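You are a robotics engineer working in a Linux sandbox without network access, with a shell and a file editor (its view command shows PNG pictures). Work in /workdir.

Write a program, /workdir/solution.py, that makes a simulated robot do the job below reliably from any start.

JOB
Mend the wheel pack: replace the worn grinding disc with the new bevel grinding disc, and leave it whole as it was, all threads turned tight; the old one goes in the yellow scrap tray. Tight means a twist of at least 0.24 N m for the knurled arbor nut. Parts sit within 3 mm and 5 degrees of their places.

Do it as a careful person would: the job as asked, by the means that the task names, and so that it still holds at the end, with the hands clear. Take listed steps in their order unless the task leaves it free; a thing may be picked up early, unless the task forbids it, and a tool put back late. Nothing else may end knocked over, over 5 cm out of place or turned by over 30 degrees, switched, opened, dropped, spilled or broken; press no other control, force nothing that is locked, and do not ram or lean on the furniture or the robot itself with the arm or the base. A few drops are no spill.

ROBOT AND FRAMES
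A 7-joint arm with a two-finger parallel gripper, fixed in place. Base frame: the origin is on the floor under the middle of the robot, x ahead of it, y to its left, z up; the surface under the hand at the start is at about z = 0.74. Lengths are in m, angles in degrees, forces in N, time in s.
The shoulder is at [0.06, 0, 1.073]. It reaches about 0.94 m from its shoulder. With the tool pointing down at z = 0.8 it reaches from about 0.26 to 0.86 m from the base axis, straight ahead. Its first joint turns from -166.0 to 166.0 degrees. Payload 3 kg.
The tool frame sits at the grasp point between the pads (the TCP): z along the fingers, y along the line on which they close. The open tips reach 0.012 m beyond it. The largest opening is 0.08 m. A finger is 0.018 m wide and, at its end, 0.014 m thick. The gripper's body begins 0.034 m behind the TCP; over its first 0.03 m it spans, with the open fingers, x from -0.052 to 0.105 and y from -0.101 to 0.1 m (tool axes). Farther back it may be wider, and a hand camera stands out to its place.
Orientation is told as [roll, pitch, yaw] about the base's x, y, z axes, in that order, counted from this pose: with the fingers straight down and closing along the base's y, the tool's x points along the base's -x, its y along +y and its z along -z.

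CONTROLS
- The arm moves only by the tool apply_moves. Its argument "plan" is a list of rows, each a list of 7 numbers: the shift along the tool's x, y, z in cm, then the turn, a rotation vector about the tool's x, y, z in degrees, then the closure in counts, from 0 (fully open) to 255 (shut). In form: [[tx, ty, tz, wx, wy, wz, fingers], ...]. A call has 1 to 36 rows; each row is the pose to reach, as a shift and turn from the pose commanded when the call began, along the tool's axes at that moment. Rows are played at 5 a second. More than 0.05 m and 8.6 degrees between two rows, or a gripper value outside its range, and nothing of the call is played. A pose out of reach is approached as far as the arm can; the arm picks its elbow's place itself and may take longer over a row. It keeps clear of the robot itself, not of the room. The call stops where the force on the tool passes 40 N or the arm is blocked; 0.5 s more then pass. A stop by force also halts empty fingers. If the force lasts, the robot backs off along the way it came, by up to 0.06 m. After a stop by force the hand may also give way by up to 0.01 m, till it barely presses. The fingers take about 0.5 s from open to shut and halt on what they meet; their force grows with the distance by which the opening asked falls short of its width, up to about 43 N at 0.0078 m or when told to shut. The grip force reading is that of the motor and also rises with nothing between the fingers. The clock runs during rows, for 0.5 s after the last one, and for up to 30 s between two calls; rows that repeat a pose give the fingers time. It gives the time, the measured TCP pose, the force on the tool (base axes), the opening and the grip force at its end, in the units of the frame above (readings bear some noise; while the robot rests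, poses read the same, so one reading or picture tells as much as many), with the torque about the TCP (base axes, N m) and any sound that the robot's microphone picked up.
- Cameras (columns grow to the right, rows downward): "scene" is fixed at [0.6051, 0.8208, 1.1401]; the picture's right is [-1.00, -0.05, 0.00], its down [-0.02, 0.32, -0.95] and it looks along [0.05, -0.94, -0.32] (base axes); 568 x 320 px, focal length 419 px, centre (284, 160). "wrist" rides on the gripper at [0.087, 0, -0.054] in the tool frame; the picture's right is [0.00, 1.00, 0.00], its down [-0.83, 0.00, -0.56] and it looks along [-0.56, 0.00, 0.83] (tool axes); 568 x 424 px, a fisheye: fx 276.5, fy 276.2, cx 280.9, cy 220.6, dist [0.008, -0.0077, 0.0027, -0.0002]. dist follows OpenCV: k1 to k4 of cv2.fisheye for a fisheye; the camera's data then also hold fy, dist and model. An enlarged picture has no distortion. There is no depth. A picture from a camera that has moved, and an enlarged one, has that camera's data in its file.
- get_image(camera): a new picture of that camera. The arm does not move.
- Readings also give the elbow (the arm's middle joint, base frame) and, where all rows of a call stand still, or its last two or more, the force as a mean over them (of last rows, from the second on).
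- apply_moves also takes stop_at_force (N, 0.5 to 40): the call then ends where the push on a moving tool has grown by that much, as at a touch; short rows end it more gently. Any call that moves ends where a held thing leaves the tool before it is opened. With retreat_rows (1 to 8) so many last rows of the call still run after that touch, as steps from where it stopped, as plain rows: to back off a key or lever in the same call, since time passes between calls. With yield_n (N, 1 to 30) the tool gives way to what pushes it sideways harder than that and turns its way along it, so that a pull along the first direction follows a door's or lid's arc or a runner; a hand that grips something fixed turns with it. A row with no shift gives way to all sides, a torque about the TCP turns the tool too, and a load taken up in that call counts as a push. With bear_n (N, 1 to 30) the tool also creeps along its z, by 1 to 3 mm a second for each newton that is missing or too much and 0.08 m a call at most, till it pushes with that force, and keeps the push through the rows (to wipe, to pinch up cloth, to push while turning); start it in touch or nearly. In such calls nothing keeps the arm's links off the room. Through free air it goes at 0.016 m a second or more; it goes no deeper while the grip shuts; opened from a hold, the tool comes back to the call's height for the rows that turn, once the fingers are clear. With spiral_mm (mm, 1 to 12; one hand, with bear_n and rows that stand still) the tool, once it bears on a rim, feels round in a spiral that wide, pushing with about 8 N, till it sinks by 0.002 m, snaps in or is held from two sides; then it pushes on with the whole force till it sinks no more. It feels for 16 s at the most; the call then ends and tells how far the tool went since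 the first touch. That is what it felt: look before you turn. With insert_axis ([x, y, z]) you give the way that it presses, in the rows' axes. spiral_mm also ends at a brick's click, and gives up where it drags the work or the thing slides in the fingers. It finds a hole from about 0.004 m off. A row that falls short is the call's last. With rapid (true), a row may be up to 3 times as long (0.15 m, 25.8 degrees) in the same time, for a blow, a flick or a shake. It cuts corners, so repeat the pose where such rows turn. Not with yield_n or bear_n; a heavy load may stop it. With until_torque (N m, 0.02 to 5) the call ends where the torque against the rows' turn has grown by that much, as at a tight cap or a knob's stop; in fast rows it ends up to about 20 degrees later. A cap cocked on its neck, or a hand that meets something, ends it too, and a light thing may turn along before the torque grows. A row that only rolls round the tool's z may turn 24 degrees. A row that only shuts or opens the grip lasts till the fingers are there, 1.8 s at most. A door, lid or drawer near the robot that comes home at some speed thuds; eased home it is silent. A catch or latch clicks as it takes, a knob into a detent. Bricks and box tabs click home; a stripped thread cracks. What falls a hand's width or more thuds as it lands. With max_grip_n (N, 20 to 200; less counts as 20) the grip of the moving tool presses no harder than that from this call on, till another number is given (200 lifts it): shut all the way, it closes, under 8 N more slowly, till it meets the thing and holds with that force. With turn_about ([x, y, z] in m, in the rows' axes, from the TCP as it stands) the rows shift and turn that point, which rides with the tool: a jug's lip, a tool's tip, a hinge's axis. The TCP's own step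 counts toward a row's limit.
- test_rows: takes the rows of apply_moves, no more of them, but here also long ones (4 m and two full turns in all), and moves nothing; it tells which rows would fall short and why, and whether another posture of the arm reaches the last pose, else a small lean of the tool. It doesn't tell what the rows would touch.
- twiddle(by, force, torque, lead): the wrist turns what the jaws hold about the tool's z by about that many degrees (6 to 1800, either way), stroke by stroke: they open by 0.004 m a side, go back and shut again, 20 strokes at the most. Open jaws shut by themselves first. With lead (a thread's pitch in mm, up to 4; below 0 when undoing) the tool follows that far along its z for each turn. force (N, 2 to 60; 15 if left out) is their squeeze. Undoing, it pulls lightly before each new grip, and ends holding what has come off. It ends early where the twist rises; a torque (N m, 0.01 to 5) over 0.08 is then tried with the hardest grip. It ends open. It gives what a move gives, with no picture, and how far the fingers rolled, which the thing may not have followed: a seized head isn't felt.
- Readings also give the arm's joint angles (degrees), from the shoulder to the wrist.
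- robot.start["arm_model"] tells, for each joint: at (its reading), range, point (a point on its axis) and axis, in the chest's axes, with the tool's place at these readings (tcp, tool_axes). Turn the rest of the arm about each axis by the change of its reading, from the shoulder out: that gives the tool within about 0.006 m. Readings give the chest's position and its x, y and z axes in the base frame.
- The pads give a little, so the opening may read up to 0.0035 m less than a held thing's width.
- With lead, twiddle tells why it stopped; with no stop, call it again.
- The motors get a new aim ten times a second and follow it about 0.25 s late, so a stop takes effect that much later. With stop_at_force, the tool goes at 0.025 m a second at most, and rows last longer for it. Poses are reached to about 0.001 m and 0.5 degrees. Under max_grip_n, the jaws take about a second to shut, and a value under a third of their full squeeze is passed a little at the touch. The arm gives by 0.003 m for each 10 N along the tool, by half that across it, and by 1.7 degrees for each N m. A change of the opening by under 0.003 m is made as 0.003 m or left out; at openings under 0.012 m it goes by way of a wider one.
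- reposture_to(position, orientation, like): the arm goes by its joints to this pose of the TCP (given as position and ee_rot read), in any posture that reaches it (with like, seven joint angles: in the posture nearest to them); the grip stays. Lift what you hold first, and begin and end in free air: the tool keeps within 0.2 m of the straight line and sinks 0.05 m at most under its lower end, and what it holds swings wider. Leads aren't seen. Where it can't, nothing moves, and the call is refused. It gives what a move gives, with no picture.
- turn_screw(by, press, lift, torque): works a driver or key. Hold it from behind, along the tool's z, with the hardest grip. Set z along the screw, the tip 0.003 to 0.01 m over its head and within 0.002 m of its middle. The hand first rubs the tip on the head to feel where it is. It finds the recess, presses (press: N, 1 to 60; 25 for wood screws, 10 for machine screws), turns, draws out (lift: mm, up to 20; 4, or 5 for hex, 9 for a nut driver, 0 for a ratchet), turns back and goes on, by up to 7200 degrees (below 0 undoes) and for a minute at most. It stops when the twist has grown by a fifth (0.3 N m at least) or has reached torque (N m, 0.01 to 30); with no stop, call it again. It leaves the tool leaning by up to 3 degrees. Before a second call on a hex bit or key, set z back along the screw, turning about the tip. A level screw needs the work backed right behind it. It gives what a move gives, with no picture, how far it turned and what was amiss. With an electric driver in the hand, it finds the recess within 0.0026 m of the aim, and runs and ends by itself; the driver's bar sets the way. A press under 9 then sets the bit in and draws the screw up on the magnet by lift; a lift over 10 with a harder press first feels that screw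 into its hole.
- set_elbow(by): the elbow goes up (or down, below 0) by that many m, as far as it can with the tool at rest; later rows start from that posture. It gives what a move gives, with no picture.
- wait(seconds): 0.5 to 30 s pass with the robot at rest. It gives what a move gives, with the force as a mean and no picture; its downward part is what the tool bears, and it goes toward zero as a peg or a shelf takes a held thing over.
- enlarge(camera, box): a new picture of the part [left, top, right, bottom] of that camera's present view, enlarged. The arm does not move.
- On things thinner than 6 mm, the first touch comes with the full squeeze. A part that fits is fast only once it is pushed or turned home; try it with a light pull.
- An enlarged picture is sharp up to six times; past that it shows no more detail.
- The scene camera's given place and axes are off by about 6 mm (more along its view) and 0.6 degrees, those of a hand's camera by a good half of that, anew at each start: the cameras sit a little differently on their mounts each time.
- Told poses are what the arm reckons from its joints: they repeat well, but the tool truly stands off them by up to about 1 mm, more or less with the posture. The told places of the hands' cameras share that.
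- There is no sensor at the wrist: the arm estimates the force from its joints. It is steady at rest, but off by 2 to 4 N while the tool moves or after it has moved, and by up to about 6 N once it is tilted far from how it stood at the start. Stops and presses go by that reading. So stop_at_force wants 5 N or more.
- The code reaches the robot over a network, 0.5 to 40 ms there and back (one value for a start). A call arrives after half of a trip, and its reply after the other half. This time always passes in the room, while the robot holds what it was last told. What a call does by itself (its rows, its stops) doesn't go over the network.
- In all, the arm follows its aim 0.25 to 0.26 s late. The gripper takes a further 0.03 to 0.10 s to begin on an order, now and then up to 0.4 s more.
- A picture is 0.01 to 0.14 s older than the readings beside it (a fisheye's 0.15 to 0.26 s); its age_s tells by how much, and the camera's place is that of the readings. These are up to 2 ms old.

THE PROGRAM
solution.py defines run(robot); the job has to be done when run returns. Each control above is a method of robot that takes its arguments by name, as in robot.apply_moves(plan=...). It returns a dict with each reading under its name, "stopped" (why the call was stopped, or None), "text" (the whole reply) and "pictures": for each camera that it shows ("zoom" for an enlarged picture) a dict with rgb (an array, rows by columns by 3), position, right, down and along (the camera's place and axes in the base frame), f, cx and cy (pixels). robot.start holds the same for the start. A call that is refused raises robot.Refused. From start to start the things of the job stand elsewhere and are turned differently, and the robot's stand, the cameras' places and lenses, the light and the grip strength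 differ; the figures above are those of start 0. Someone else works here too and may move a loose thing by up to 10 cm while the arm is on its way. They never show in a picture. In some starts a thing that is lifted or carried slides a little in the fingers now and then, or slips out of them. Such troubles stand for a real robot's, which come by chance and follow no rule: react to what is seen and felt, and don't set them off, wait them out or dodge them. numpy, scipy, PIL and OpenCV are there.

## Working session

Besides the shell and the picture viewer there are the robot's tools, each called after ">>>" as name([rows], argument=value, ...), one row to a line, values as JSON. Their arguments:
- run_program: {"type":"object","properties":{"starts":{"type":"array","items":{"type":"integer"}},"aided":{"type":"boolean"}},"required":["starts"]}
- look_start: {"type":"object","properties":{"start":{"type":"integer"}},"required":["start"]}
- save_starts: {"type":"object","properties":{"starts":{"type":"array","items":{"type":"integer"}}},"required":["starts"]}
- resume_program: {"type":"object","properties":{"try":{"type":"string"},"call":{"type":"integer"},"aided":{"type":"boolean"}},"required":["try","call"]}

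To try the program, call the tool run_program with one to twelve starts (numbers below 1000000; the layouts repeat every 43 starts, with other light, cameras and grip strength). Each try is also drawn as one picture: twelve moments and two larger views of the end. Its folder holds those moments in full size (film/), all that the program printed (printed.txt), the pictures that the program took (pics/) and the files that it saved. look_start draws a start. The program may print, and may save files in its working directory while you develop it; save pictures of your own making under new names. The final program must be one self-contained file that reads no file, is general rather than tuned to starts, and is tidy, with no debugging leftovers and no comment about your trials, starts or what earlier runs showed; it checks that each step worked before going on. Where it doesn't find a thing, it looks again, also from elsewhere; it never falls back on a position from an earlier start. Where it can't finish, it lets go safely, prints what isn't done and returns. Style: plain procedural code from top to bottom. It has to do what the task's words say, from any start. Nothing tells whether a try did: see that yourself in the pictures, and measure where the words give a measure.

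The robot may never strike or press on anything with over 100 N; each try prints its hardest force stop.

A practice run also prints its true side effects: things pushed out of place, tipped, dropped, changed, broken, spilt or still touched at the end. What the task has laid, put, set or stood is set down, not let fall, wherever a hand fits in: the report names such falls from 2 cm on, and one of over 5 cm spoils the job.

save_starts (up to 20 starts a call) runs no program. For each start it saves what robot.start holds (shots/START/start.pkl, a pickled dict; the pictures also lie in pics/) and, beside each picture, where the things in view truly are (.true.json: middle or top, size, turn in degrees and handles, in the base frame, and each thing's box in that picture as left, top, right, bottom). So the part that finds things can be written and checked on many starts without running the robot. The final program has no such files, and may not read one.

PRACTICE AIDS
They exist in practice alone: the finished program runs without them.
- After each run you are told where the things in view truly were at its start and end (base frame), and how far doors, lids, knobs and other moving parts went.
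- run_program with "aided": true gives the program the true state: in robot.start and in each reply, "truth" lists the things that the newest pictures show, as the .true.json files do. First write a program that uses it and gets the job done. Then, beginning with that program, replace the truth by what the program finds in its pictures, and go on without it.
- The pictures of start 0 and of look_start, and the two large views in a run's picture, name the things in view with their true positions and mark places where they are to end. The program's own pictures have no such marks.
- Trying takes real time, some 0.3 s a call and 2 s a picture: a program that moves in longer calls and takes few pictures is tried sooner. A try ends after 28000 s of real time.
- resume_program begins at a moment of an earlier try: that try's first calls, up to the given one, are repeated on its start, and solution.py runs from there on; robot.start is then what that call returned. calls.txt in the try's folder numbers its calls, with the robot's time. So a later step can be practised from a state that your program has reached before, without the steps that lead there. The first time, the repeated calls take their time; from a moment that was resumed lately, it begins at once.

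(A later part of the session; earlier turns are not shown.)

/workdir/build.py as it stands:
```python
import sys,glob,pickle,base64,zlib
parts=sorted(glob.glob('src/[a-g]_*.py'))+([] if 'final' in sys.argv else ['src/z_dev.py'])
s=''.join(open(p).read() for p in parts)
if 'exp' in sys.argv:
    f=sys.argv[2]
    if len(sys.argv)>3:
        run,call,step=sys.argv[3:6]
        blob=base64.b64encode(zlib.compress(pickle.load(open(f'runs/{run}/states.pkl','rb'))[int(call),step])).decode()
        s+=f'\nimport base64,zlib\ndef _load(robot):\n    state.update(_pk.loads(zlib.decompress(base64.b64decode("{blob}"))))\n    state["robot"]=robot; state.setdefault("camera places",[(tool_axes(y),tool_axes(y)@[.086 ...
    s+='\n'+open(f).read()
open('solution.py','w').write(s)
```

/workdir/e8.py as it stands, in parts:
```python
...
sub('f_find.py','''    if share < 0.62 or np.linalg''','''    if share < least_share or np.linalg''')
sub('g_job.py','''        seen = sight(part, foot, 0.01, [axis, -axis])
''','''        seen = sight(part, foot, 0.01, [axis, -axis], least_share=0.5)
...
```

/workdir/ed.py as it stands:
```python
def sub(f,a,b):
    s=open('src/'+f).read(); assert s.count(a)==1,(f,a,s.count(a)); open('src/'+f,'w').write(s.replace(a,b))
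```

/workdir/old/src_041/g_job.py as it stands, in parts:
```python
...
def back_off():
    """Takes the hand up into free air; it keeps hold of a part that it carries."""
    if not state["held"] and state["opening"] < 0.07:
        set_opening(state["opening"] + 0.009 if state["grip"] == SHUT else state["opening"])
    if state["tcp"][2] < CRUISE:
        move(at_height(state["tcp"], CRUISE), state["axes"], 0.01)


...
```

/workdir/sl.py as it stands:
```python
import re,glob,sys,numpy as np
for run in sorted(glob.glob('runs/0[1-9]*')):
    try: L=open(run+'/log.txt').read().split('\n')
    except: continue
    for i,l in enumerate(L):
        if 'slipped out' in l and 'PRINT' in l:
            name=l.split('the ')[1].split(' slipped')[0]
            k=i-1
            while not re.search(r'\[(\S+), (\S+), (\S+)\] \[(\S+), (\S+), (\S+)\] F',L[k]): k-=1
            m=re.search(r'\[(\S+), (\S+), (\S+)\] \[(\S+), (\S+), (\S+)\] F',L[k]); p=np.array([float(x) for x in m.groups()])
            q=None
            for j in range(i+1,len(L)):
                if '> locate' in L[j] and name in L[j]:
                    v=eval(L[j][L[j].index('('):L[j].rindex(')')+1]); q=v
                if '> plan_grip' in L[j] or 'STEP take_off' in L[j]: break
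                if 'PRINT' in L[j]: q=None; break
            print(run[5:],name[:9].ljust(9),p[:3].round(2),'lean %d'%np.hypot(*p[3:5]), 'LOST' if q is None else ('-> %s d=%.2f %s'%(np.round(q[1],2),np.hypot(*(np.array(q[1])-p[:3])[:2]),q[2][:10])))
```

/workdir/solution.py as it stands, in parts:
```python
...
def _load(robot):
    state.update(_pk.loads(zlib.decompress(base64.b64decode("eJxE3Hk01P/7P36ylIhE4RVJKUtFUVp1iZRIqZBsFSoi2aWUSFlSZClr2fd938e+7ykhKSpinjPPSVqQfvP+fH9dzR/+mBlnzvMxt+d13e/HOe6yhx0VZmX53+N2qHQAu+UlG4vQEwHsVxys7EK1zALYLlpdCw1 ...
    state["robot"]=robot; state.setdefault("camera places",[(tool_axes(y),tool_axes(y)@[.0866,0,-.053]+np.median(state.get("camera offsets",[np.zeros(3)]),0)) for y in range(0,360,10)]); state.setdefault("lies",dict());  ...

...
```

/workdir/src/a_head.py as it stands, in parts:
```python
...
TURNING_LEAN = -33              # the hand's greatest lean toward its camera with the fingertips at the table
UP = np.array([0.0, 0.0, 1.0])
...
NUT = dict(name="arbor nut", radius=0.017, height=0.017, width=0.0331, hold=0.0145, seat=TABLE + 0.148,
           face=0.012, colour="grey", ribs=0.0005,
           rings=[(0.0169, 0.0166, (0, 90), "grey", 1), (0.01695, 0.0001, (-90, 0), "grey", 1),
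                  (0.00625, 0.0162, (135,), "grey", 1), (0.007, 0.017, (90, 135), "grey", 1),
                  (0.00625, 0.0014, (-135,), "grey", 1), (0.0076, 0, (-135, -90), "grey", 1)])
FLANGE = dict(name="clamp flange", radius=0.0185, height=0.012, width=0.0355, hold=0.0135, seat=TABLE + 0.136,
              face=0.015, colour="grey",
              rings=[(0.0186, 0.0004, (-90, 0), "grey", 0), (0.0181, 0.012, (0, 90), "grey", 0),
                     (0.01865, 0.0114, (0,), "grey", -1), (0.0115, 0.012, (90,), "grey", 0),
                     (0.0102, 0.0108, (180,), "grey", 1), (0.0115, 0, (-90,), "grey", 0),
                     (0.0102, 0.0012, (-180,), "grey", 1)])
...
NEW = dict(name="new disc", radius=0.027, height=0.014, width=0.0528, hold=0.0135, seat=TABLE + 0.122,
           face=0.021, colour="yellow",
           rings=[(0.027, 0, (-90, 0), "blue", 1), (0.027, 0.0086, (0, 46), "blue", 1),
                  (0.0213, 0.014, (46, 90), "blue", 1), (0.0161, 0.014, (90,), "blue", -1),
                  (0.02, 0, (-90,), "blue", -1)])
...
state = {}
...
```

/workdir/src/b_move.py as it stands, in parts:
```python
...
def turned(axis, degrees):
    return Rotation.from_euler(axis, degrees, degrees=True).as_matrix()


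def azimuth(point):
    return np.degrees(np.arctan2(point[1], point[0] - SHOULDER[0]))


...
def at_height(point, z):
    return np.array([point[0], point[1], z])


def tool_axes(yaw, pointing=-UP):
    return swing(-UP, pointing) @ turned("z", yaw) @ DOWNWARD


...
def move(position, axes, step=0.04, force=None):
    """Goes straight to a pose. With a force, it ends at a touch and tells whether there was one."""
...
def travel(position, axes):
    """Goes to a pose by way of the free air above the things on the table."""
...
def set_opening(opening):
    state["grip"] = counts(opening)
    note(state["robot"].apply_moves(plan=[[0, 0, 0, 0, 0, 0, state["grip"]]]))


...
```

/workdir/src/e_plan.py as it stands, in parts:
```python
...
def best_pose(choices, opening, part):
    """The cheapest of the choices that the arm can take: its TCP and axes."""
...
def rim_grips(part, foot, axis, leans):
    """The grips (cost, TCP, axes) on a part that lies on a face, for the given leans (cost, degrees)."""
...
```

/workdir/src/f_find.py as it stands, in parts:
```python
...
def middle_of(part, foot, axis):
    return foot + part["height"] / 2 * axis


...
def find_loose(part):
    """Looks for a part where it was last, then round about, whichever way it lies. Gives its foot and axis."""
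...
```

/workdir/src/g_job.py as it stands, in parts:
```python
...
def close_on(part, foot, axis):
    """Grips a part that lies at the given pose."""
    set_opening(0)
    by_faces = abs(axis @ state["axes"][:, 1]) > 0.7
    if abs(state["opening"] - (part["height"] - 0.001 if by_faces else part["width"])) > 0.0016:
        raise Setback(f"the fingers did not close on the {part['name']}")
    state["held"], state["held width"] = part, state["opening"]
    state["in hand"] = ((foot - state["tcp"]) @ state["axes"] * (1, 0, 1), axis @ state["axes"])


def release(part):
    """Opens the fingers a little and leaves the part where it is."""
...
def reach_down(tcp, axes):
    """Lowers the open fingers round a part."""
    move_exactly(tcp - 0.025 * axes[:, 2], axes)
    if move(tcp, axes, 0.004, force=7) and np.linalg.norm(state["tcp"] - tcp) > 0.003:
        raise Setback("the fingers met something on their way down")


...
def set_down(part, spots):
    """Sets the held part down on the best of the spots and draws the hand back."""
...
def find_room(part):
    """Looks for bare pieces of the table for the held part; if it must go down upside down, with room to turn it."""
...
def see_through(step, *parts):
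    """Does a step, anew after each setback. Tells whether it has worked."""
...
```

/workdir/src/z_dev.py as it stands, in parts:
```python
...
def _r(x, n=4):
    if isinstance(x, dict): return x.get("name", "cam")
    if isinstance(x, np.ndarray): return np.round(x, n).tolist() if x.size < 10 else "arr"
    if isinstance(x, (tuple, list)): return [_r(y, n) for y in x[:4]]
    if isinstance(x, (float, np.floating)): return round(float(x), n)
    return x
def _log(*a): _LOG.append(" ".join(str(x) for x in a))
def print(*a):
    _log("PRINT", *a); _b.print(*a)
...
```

```bash
cd /workdir && cut -c1-170 runs/054_start129/log.txt | grep -v "likely\|match_sides\|enlarge\|test_rows"; python sl.py | tail -30 | cut -c1-200
```

```text
    136 get_image wrist 
STEP lay_aside ['clamp flange'] call 136
STEP pick_up ['clamp flange'] call 136
    137 t382 mv1 g100  [0.5352, 0.0114, 0.945] [0.0, 0.2, 1.3] F [-0.6, 1.6, -1.0] Tz 0.03 o 0.049 j [-20, -1, 21, 141, 1, 41, 0] e0.00  
    139 get_image wrist 
  > locate ('clamp flange', [0.5356, 0.0103, 0.7583], 'tilt 90.8 share 1.00', 'tint', True) 0.1s
  > sight [0.07, -1.0, -0.01] 0.1s
  > plan_grip ([0.536, 0.0043, 0.7662], 'spin 4 lean 0') 0.2s
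    143 t386 mv1 g100  [0.5355, 0.0039, 0.945] [-0.4, -0.1, 4.0] F [-1.0, 2.5, -0.7] Tz 0.0 o 0.049 j [-20, -1, 21, 141, 0, 40, -4] e0.00  
    144 t387 mv4 g100  [0.5361, 0.0056, 0.8261] [0.1, -0.1, 4.3] F [-0.4, 1.8, 0.8] Tz -0.16 o 0.049 j [-20, 16, 19, 142, -13, 23, 6] e-0.03  
  > locate ('clamp flange', [0.5376, -0.0016, 0.7564], 'tilt 88.0 share 0.92', 'tint', True) 0.1s
  > sight [0.09, -0.99, -0.03] 0.2s
    147 t389 mv2 g100  [0.5368, 0.0046, 0.7894] [0.1, 0.0, 4.4] F [-1.1, 1.4, 1.4] Tz -0.02 o 0.049 j [-18, 23, 15, 140, -18, 19, 9] e-0.04  
    148 t391 mv7 g100 7 [0.5373, 0.0046, 0.7652] [0.2, 0.0, 3.9] F [-1.4, 1.3, 0.2] Tz -0.15 o 0.049 j [-15, 27, 12, 139, -20, 16, 11] e-0.04  
    149 t392 mv1 g255  [0.5372, 0.0046, 0.7652] [0.2, 0.0, 3.9] F [-1.4, 1.4, 0.1] Tz -0.14 o 0.0119 j [-15, 27, 12, 139, -20, 16, 11] e-0.04  
    150 t393 mv4 g255  [0.5364, 0.0042, 0.8144] [-0.1, 0.1, 4.4] F [0.1, 0.4, -1.6] Tz -0.01 o 0.0 j [-19, 18, 17, 141, -15, 22, 7] e-0.04 stopped in row 4: the held thin
PRINT Setback: the clamp flange slipped out of the fingers.
STEP back_off [] call 150
    151 t394 mv1 g226  [0.5365, 0.0042, 0.8145] [-0.1, 0.1, 4.4] F [0.2, 0.4, -1.6] Tz -0.01 o 0.0099 j [-19, 18, 17, 141, -15, 22, 7] e-0.04  
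    152 t398 mv14 g226  [0.5361, 0.0046, 0.9456] [-0.1, 0.1, 4.4] F [-0.8, 0.1, -1.8] Tz -0.12 o 0.0099 j [-22, -1, 22, 141, 0, 41, -4] e0.00  
STEP lay_aside ['clamp flange'] call 152
STEP pick_up ['clamp flange'] call 152
    153 t398 mv1 g100  [0.5361, 0.0046, 0.9456] [-0.1, 0.1, 4.4] F [-0.8, 0.1, -1.8] Tz -0.13 o 0.049 j [-22, -1, 22, 141, 0, 41, -4] e0.00  
    154 t399 mv1 g100  [0.536, 0.0045, 0.9442] [-0.1, 0.1, 0.7] F [0.1, -0.3, -0.9] Tz -0.14 o 0.049 j [-22, -1, 22, 141, 0, 40, 0] e0.00  
    156 get_image wrist 
  > locate ('clamp flange', [0.4856, 0.0819, 0.7627], 'tilt 91.4 share 0.51', 'tint', True) 2.8s
  > sight none 2.8s
  > locate ('clamp flange', [0.5383, -0.0369, 0.739], 'tilt 0.5 share 0.93', 'tint', True) 0.1s
  > plan_grip ([0.5383, -0.0368, 0.7526], 'spin 30 lean 0') 0.1s
    162 t407 mv4 g100  [0.5383, -0.0373, 0.9453] [0.1, 0.0, 25.5] F [-1.1, -0.1, -0.6] Tz -0.12 o 0.049 j [-24, -1, 19, 140, 0, 41, -30] e0.00  
    163 t409 mv5 g100  [0.5389, -0.037, 0.8126] [0.0, 0.0, 25.4] F [0.1, 0.5, -0.4] Tz 0.05 o 0.049 j [-20, 19, 14, 140, -12, 22, -21] e-0.03  
  > locate ('clamp flange', [0.5381, -0.0363, 0.7397], 'tilt 0.3 share 0.96', 'tint', True) 0.1s
    166 t411 mv2 g100  [0.5381, -0.0362, 0.7791] [0.0, 0.0, 25.4] F [0.5, 0.8, 0.5] Tz 0.01 o 0.049 j [-19, 24, 12, 139, -17, 18, -18] e-0.04  
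    167 t413 mv7 g100 7 [0.5379, -0.0361, 0.7533] [0.0, 0.0, 25.9] F [-0.1, 1.7, 0.6] Tz 0.0 o 0.049 j [-18, 28, 10, 138, -19, 15, -16] e-0.04  
    168 t414 mv1 g255  [0.5378, -0.036, 0.7533] [0.0, 0.0, 25.9] F [0.2, 1.8, 0.6] Tz 0.0 o 0.036 j [-18, 28, 10, 138, -19, 15, -16] e-0.04  
    169 t416 mv4 g255  [0.5377, -0.0366, 0.8032] [0.0, -0.1, 25.5] F [-1.5, 1.3, -0.2] Tz -0.06 o 0.036 j [-21, 20, 14, 140, -14, 20, -20] e-0.03  
    170 t417 mv5 g255  [0.5369, -0.0364, 0.9449] [0.0, -0.1, 25.5] F [-0.3, 1.3, -1.1] Tz -0.02 o 0.036 j [-25, -1, 20, 140, 0, 40, -30] e0.00  
    171 t418 mv4 g255  [0.4798, 0.0103, 0.9441] [-0.1, 0.2, 1.3] F [-0.8, -0.9, -1.8] Tz 0.0 o 0.036 j [-22, -11, 24, 151, 7, 39, -5] e0.02  
    173 get_image wrist 
  > locate ('clamp flange', [0.4799, 0.0104, 0.9317], 'tilt 0.5 share 0.90', 'tint', True) 0.2s
  > sight ([-0.1, 0.2, 12.8], [-0.3, 0.0]) 0.2s
  > measure_hold ([0.0, 0.0, 12.6], [-0.0, -0.0], np.True_) 0.2s
  > plan_release ([0.5093, -0.0758, 0.7536], 'spin 10 lean 0') 0.1s
    177 t423 mv3 g255  [0.5088, -0.0748, 0.9448] [0.0, -0.1, 0.5] F [-0.8, 1.0, -0.9] Tz 0.1 o 0.036 j [-27, -5, 18, 145, 2, 40, -12] e0.01  
    178 t425 mv6 g255  [0.5096, -0.076, 0.7931] [0.0, -0.2, 0.5] F [0.0, 2.0, -0.3] Tz 0.0 o 0.0354 j [-26, 20, 13, 144, -15, 17, 1] e-0.03  
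    179 t425 mv1 g255  [0.5096, -0.0758, 0.7785] [0.0, -0.1, 0.4] F [-1.0, 1.8, -0.8] Tz 0.16 o 0.0354 j [-24, 22, 12, 144, -17, 15, 2] e-0.03  
    180 t429 mv15 g255 6 [0.5097, -0.075, 0.7533] [0.0, -0.1, 0.5] F [-0.2, -0.5, 0.2] Tz -0.06 o 0.0354 j [-22, 26, 9, 142, -19, 12, 4] e-0.03 stopped in row 15: the for
    181 t430 mv1 g113  [0.5097, -0.075, 0.7533] [0.0, -0.1, 0.5] F [0.0, -0.7, -0.2] Tz -0.04 o 0.0444 j [-22, 26, 9, 142, -19, 12, 4] e-0.03  
    182 t432 mv3 g113  [0.5093, -0.0754, 0.8125] [0.1, 0.4, 0.5] F [-0.8, 0.4, 1.0] Tz -0.05 o 0.0444 j [-27, 16, 15, 145, -12, 20, -1] e-0.03  
  > locate ('clamp flange', [0.51, -0.0752, 0.74], 'tilt 0.3 share 0.94', 'tint', True) 0.1s
PRINT RESULT True
042_start106 arbor nut [0.36 0.44 0.94] lean 0 LOST
042_start108 clamp fla [0.63 0.53 0.92] lean 0 -> [0.63 0.53 0.88] d=0.00 tilt 0.4 s
042_start109 arbor nut [0.3  0.44 0.8 ] lean 0 -> [0.32 0.43 0.74] d=0.02 tilt 1.7 s
042_start109 arbor nut [0.32 0.43 0.8 ] lean 0 -> [0.32 0.43 0.74] d=0.00 tilt 1.9 s
042_start110 new disc  [0.38 0.41 0.8 ] lean 0 -> [0.4  0.4  0.74] d=0.02 tilt 0.4 s
042_start110 new disc  [0.4 0.4 0.8] lean 0 -> [0.4  0.4  0.74] d=0.00 tilt 0.4 s
044_start106 clamp fla [0.46 0.58 0.91] lean 0 -> [0.46 0.58 0.88] d=0.00 tilt 0.4 s
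044_start106 worn disc [0.46 0.58 0.92] lean 0 -> [0.46 0.58 0.86] d=0.00 tilt 0.4 s
045_start114 clamp fla [0.29 0.48 0.94] lean 0 -> [0.55 0.35 0.74] d=0.29 tilt 0.4 s
045_start115 arbor nut [0.29 0.44 0.83] lean 0 -> [0.29 0.44 0.74] d=0.01 tilt 1.7 s
045_start115 arbor nut [0.29 0.44 0.95] lean 0 -> [0.29 0.44 0.74] d=0.00 tilt 1.7 s
045_start115 new disc  [0.59 0.57 0.9 ] lean 16 -> [0.59 0.57 0.75] d=0.00 tilt 9.7 s
045_start115 new disc  [0.58 0.58 0.81] lean 9 -> [0.58 0.57 0.74] d=0.01 tilt 8.8 s
045_start115 clamp fla [0.21 0.49 0.88] lean 0 -> [0.2  0.5  0.74] d=0.01 tilt 0.2 s
045_start121 arbor nut [0.42 0.4  0.93] lean 0 -> [0.5  0.32 0.74] d=0.11 tilt 1.7 s
045_start121 arbor nut [0.5  0.33 0.95] lean 24 -> [0.48 0.24 0.74] d=0.09 tilt 4.3 s
045_start121 arbor nut [0.52 0.24 0.95] lean 32 -> [0.58 0.11 0.76] d=0.15 tilt 177.5
045_start121 arbor nut [0.43 0.37 0.94] lean 2 LOST
045_start122 new disc  [0.76 0.36 0.91] lean 15 -> [0.78 0.35 0.74] d=0.02 tilt 0.6 s
045_start122 arbor nut [0.44 0.5  0.8 ] lean 0 -> [0.44 0.5  0.74] d=0.00 tilt 2.0 s
045_start123 worn disc [0.43 0.6  0.97] lean 0 -> [0.47 0.56 0.75] d=0.06 tilt 25.0 
048_start121 worn disc [0.53 0.53 0.95] lean 0 -> [0.53 0.53 0.86] d=0.00 tilt 0.1 s
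048_start121 new disc  [0.39 0.57 0.8 ] lean 0 -> [0.39 0.56 0.74] d=0.00 tilt 0.3 s
051_start124 arbor nut [0.34 0.4  0.94] lean 0 -> [0.21 0.54 0.74] d=0.19 tilt 4.1 s
051_start129 clamp fla [0.49 0.01 0.95] lean 0 LOST
051_start130 arbor nut [0.45 0.49 0.86] lean 0 -> [0.45 0.49 0.74] d=0.01 tilt 1.6 s
051_start133 arbor nut [0.44 0.56 0.95] lean 0 -> [0.44 0.56 0.9 ] d=0.00 tilt 0.7 s
051_start134 clamp fla [0.4  0.67 0.95] lean 0 -> [0.4  0.67 0.88] d=0.00 tilt 0.4 s
053_start129 clamp fla [0.54 0.   0.81] lean 0 -> [0.53 0.01 0.76] d=0.01 tilt 90.6 
054_start129 clamp fla [0.54 0.   0.81] lean 0 -> [ 0.54 -0.04  0.74] d=0.04 tilt 0.5 s
```

View /workdir/runs/054_start129/film.png

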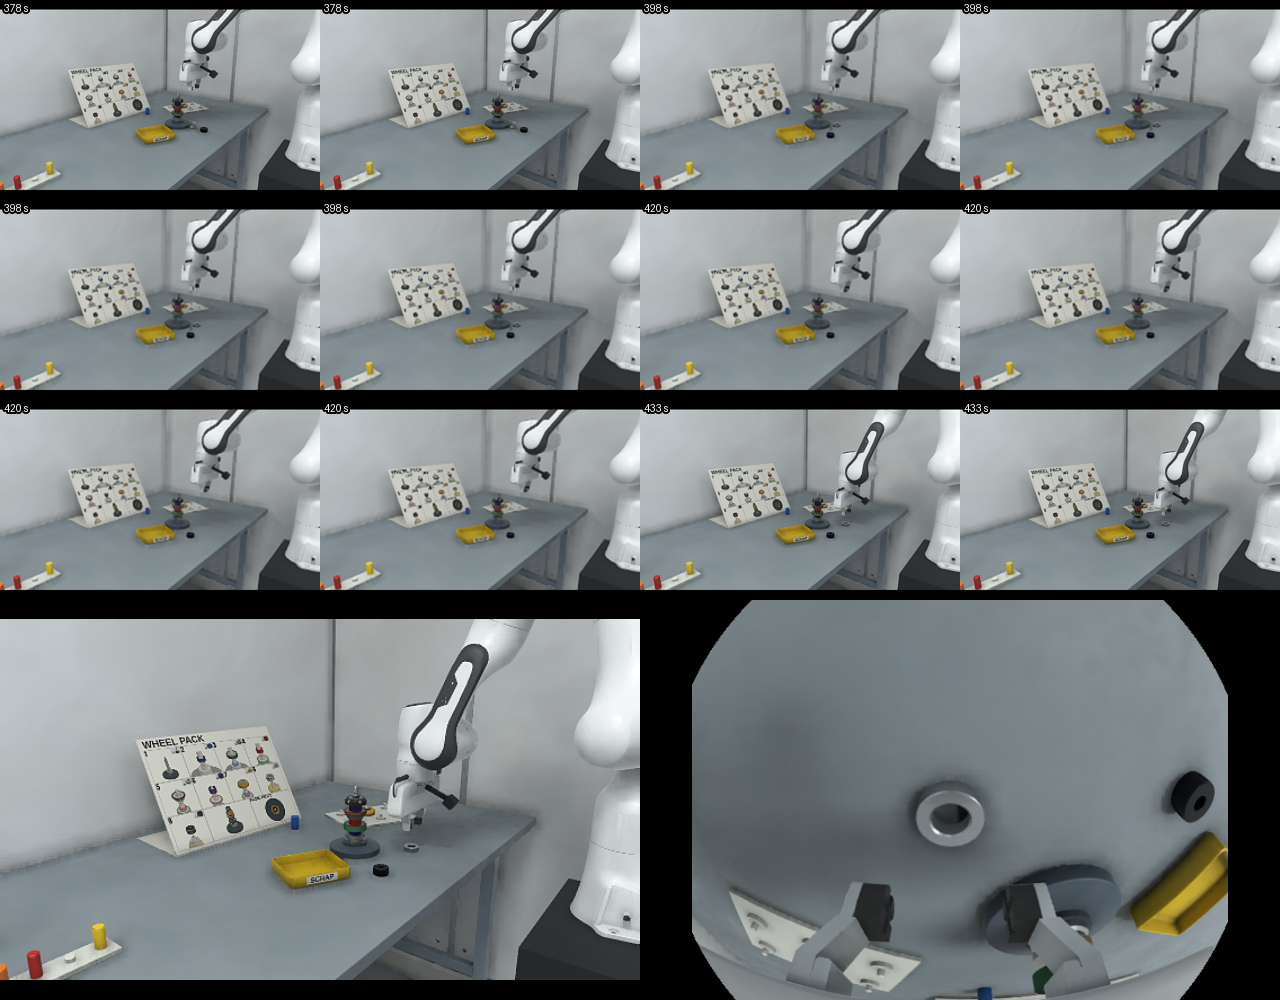

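```bash
cd /workdir && python - <<'E'
from ed import sub
sub('g_job.py','part["height"] - 0.001 if by_faces','part["height"] - 0.0005 if by_faces')
E
cat > x10.py <<'E'
def on_edge(part):
    set_opening(part["width"]+.013)
    foot,axis=find_loose(part)
    if axis[2]<.9: see_through(lay_aside,part); set_opening(part["width"]+.013); foot,axis=find_loose(part)
    tcp,axes=best_pose(rim_grips(part,foot,UP,[(0,TURNING_LEAN)]),part["width"]+.013,part)
    travel(tcp-.06*axes[:,2],axes); reach_down(tcp,axes); close_on(part,foot+part["height"]*UP,-UP)
    move(tcp-.05*axes[:,2],axes,.015); set_down(part,find_room(part))
def by_faces(part,spot,yaw):
    set_opening(part["width"]+.013)
    foot,axis=find_loose(part); _log("EDGE",_r(foot),_r(axis))
    h=np.degrees(np.arctan2(axis[1],axis[0]))
    ch=[(0,middle_of(part,foot,axis)+.008*UP,tool_axes(h+a)) for a in (90,-90)]
    tcp,axes=best_pose(ch,part["width"]+.013,part)
    travel(tcp+.06*UP,axes); reach_down(tcp,axes); close_on(part,foot,axis)
    ch=[(abs(l)/20,spot+part["radius"]*UP-.008*(tool_axes(yaw+a)@turned("y",l))[:,2],tool_axes(yaw+a)@turned("y",l)) for a in (0,180) for l in range(-30,51,10)]
    tcp,axes=best_pose(ch,part["width"]+.009,part)
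    travel(tcp-.04*axes[:,2],axes); move(tcp+.01*UP,axes,.01); move(tcp-.004*UP,axes,.002,force=6); release(part); move(state["tcp"]-.06*axes[:,2],axes,.02)
def _run(robot):
    _load(robot)
    A=state["arbor"]; h=azimuth(A); d=lambda a,r,z: at_height(A+r*turned("z",h+180+a)[:,0],z)
    see_through(lay_aside,NEW)
    for part,a in ((NUT,40),(NEW,-50),(NUT,-100),(FLANGE,100)):
        try:
            on_edge(part); by_faces(part,d(a,.066+part["radius"],.74),h+a)
        except Setback as e: print("PUTFAIL",e); back_off()
        back_off(); _log("PUT",part["name"],a)
        state["tumbled"].add(part["name"])
        state["places"][part["name"]]=d(a,.1,.74); state["lies"][part["name"]]=UP
        n=state["robot"].n; ok=see_through(lay_aside,part); print("CASE",part["name"],a,ok,state["robot"].n-n)
E
python build.py exp x10.py 045_start112 110 mount && python -c "import solution"
```

```text
(no output)
```

>>> resume_program(try="045_start112", call=110)

```text
start 112: the program ran to its end; ended at 1033 s after 535 calls; force stops 0; side effects: none; picture: runs/055_start112/film.png
truly, at the start (base frame, m): grinding arbor middle [0.486, 0.563, 0.822], turned -2.0 degrees; flat grinding disc middle [0.486, 0.563, 0.804], turned -2.0 degrees; red spacer middle [0.486, 0.563, 0.817], turned -2.0 degrees; conical grinding disc middle [0.486, 0.563, 0.834], turned -2.0 degrees; bevel grinding disc middle [0.579, 0.422, 0.752], turned 153.0 degrees; clamp flange middle [0.486, 0.563, 0.882], turned -2.0 degrees; knurled arbor nut middle [0.486, 0.563, 0.896], turned -2.0 degrees; worn grinding disc middle [0.486, 0.563, 0.869], turned -2.0 degrees; yellow scrap tray top [0.32, 0.695, 0.744], turned -60.0 degrees; scrap tray middle [0.32, 0.695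, 0.754], turned -60.0 degrees
truly, at the end (base frame, m): grinding arbor middle [0.486, 0.563, 0.822], turned -2.0 degrees; blue spacer middle [0.486, 0.564, 0.792], turned -2.0 degrees; flat grinding disc middle [0.486, 0.564, 0.804], turned -2.0 degrees; red spacer middle [0.486, 0.564, 0.817], turned -2.0 degrees; conical grinding disc middle [0.486, 0.564, 0.834], turned -2.0 degrees; bevel grinding disc middle [0.475, 0.412, 0.747], turned -128.0 degrees; clamp flange middle [0.339, 0.491, 0.746], turned 40.0 degrees; knurled arbor nut middle [0.373, 0.402, 0.748], turned 29.0 degrees; worn grinding disc middle [0.322, 0.694, 0.751], turned 11.0 degrees; yellow scrap tray top [0.319, 0.697, 0.744], turned -61.0 degrees; scrap tray middle [0.319, 0.697, 0.754], turned -61.0 degrees; peg board middle [0.7, 0.361, 0.752], turned -21.0 degrees
CASE arbor nut 40 True 136
PUTFAIL a move was cut short (out of reach)
CASE new disc -50 True 37
CASE arbor nut -100 True 81
CASE clamp flange 100 True 58
sim time 1032.9 calls 645
```

```bash
cd /workdir && cut -c1-170 runs/055_start112/log.txt | grep "PUT\|EDGE\|CASE\|plan_\|g255  .* o 0.01\|PRINT\|STEP" | awk '!/mv[2-9]|mv1[0-9]/' | head -90; grep -n -B6 PUTFAIL runs/055_start112/log.txt | cut -c1-200
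```

```text
STEP lay_aside ['new disc'] call 113
STEP pick_up ['new disc'] call 113
  > plan_grip ([0.5768, 0.4219, 0.7588], 'spin -20 lean 10') 0.1s
  > plan_release ([0.4959, 0.4233, 0.755], 'spin 10 lean 0') 0.1s
  > plan_release ([0.396, 0.4133, 0.7632], 'spin 93 lean 56') 1.9s
EDGE [0.3979, 0.4151, 0.7575] [0.8378, -0.5457, 0.0182]
    186 t393 mv1 g255  [0.4048, 0.4105, 0.7664] [0.1, 0.0, 57.2] F [-0.8, 1.9, 0.0] Tz 0.16 o 0.017 j [41, 31, 8, 128, -11, 21, 0] e-0.03  
STEP back_off [] call 194
PUT arbor nut 40
STEP lay_aside ['arbor nut'] call 196
STEP pick_up ['arbor nut'] call 196
  > plan_grip ([0.4898, 0.4772, 0.7661], 'spin 45 lean 10') 0.1s
    211 t423 mv1 g255  [0.4899, 0.4759, 0.7668] [0.1, -10.2, 92.9] F [-1.9, 3.4, 0.0] Tz 0.14 o 0.017 j [35, 42, 12, 110, -1, 22, -48] e-0.04  
  > plan_release ([0.3958, 0.4231, 0.7664], 'spin 0 lean 0') 0.1s
    218 t431 mv1 g255  [0.3954, 0.4234, 0.9445] [-0.1, -0.1, 51.2] F [0.5, 2.5, 0.1] Tz 0.0 o 0.017 j [40, 9, 11, 128, -3, 43, 2] e-0.01  
    220 t433 mv1 g255  [0.3958, 0.4228, 0.7916] [0.0, -0.1, 51.7] F [-1.2, 2.8, -1.7] Tz 0.05 o 0.017 j [44, 28, 6, 128, -7, 24, 5] e-0.02  
STEP pick_up ['arbor nut'] call 223
  > plan_grip ([0.4004, 0.4232, 0.7628], 'spin 91 lean 20') 0.0s
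  > plan_release ([0.3941, 0.4235, 0.7621], 'spin -58 lean 40') 6.6s
STEP pick_up ['arbor nut'] call 252
  > plan_grip ([0.4002, 0.423, 0.7578], 'spin 81 lean 33') 0.1s
  > plan_release ([0.3958, 0.4134, 0.7629], 'spin 93 lean 56') 1.8s
STEP pick_up ['arbor nut'] call 300
  > plan_grip ([0.4041, 0.403, 0.7615], 'spin 88 lean 33') 0.0s
  > plan_release ([0.3855, 0.4233, 0.7601], 'spin -59 lean 39') 8.1s
PRINT CASE arbor nut 40 True 136
  > plan_release ([0.4881, 0.4135, 0.7726], 'spin -39 lean 56') 0.4s
PRINT PUTFAIL a move was cut short (out of reach)
STEP back_off [] call 360
STEP back_off [] call 362
PUT new disc -50
STEP lay_aside ['new disc'] call 364
STEP pick_up ['new disc'] call 364
  > plan_grip ([0.4823, 0.4297, 0.7723], 'spin 140 lean 33') 0.1s
  > plan_release ([0.4803, 0.413, 0.7618], 'spin -49 lean 58') 0.2s
PRINT CASE new disc -50 True 37
  > plan_release ([0.3752, 0.3941, 0.7633], 'spin 84 lean 56') 1.5s
EDGE [0.3774, 0.3934, 0.7578] [0.707, -0.7072, -0.0031]
    444 t764 mv1 g255  [0.3833, 0.3879, 0.7654] [0.1, 0.3, 44.9] F [-1.4, 1.6, -0.4] Tz 0.08 o 0.017 j [62, 29, -9, 134, 14, 19, -5] e0.03  
STEP back_off [] call 452
PUT arbor nut -100
STEP lay_aside ['arbor nut'] call 454
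STEP pick_up ['arbor nut'] call 454
  > plan_grip ([0.4146, 0.6384, 0.7648], 'spin 72 lean 30') 0.1s
    468 t797 mv1 g255  [0.4152, 0.6389, 0.766] [0.1, 30.2, 132.5] F [-0.2, 1.6, 0.3] Tz -0.06 o 0.017 j [69, 67, -3, 57, -26, 72, -53] e0.04  
  > plan_release ([0.3859, 0.4633, 0.766], 'spin -0 lean 0') 0.1s
    475 t806 mv1 g255  [0.3861, 0.4626, 0.9458] [0.2, -0.3, 54.7] F [-2.0, 1.0, 0.0] Tz 0.12 o 0.017 j [61, 12, -7, 123, 2, 45, -1] e0.01  
    477 t808 mv1 g255  [0.3861, 0.4633, 0.7906] [0.0, 0.4, 55.2] F [-0.7, 1.2, 2.6] Tz -0.02 o 0.017 j [60, 31, -5, 122, 6, 28, -4] e0.02  
STEP pick_up ['arbor nut'] call 480
  > plan_grip ([0.3974, 0.4795, 0.7662], 'spin 0 lean 0') 0.1s
    495 t826 mv1 g255  [0.3971, 0.4788, 0.7667] [0.2, -0.3, 55.3] F [-2.6, 2.5, -0.4] Tz 0.06 o 0.017 j [59, 36, -4, 118, 6, 26, -5] e0.01  
    498 t830 mv1 g255  [0.4016, 0.4518, 0.9449] [0.1, 0.0, 52.9] F [0.7, 2.7, -0.3] Tz -0.02 o 0.017 j [59, 12, -6, 123, 2, 45, -1] e0.01  
  > plan_release ([0.3857, 0.4629, 0.7663], 'spin -0 lean 0') 0.1s
    502 t832 mv1 g255  [0.3867, 0.4626, 0.9453] [-0.2, -0.3, 55.0] F [0.6, 0.5, -1.6] Tz 0.12 o 0.017 j [60, 12, -5, 123, 1, 45, -1] e0.01  
    504 t834 mv1 g255  [0.3857, 0.4628, 0.7908] [0.0, 0.2, 54.5] F [-1.6, 3.2, -1.3] Tz 0.18 o 0.017 j [60, 31, -5, 123, 5, 27, -3] e0.01  
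STEP pick_up ['arbor nut'] call 507
  > plan_grip ([0.3861, 0.4592, 0.7627], 'spin 90 lean 20') 0.0s
  > plan_release ([0.3741, 0.4031, 0.7619], 'spin -47 lean 40') 5.8s
PRINT CASE arbor nut -100 True 81
  > plan_release ([0.334, 0.4986, 0.7649], 'spin 48 lean 56') 0.4s
EDGE [0.3354, 0.4947, 0.7565] [0.3324, -0.9431, 0.0041]
    577 t941 mv1 g255  [0.3376, 0.4886, 0.7648] [-0.3, -0.3, 19.2] F [-1.6, 3.1, -0.3] Tz 0.05 o 0.0119 j [68, 34, -7, 122, 9, 24, 35] e0.02  
STEP back_off [] call 585
PUT clamp flange 100
STEP lay_aside ['clamp flange'] call 587
STEP pick_up ['clamp flange'] call 587
  > plan_grip ([0.559, 0.523, 0.7692], 'spin 107 lean 20') 0.1s
    602 t977 mv1 g255  [0.5612, 0.5233, 0.7668] [0.1, -19.9, 153.2] F [0.0, 1.0, 0.2] Tz 0.09 o 0.0119 j [35, 61, 11, 70, 10, 58, -118] e-0.05  
  > plan_release ([0.3562, 0.4937, 0.7678], 'spin 0 lean 0') 0.1s
    611 t989 mv1 g255  [0.356, 0.4937, 0.7929] [0.0, -0.1, 59.0] F [-2.0, 3.2, -0.3] Tz 0.09 o 0.0119 j [62, 31, -3, 121, 3, 28, -2] e0.01  
STEP pick_up ['clamp flange'] call 614
  > plan_grip ([0.3639, 0.501, 0.7632], 'spin 90 lean 0') 0.0s
  > plan_release ([0.3364, 0.4919, 0.7633], 'spin 48 lean 55') 0.8s
PRINT CASE clamp flange 100 True 58
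290-    355 t641 mv5 g255  [0.4884, 0.4132, 0.813] [0.2, 55.7, 5.6] F [-2.0, -0.4, -1.2] Tz 0.09 o 0.0529 j [32, 62, 5, 64, 22, 104, 26] e-0.06  
291-    356 t642 mv1 g255  [0.4873, 0.4133, 0.7975] [-0.7, 55.8, 4.8] F [-2.4, -1.2, -0.7] Tz 0.05 o 0.0529 j [32, 64, 5, 62, 21, 104, 26] e-0.06  
292-    357 t642 mv1 g255  [0.4875, 0.4128, 0.7969] [0.4, 56.2, 5.7] F [-2.1, -0.4, -1.0] Tz 0.16 o 0.0529 j [32, 64, 5, 62, 22, 104, 26] e-0.06  
293-    358 t646 mv15 g255 6 [0.4889, 0.4141, 0.7716] [-0.1, 55.5, 5.7] F [-2.3, 0.4, 0.4] Tz 0.19 o 0.0527 j [32, 67, 5, 60, 21, 103, 26] e-0.06 stopped in row 15: the force on the tool changed by as
294-    359 t647 mv1 g58  [0.4881, 0.4137, 0.7717] [-0.1, 55.5, 5.7] F [-2.5, 1.3, 0.0] Tz 0.22 o 0.0618 j [32, 67, 5, 60, 21, 103, 26] e-0.06  
295-    360 t648 mv3 g58  [0.5276, 0.4156, 0.7991] [0.0, 55.8, 5.8] F [-1.8, -0.5, 0.1] Tz 0.08 o 0.0618 j [27, 81, 17, 32, 11, 117, 33] e-0.06  
296:PRINT PUTFAIL a move was cut short (out of reach)
```

```bash
cd /workdir && python build.py final && python lint.py; python build.py && python -c "import solution" && mkdir -p old/src_056 && cp src/* old/src_056/
```

```text
unused ['run']
1509 lines
```

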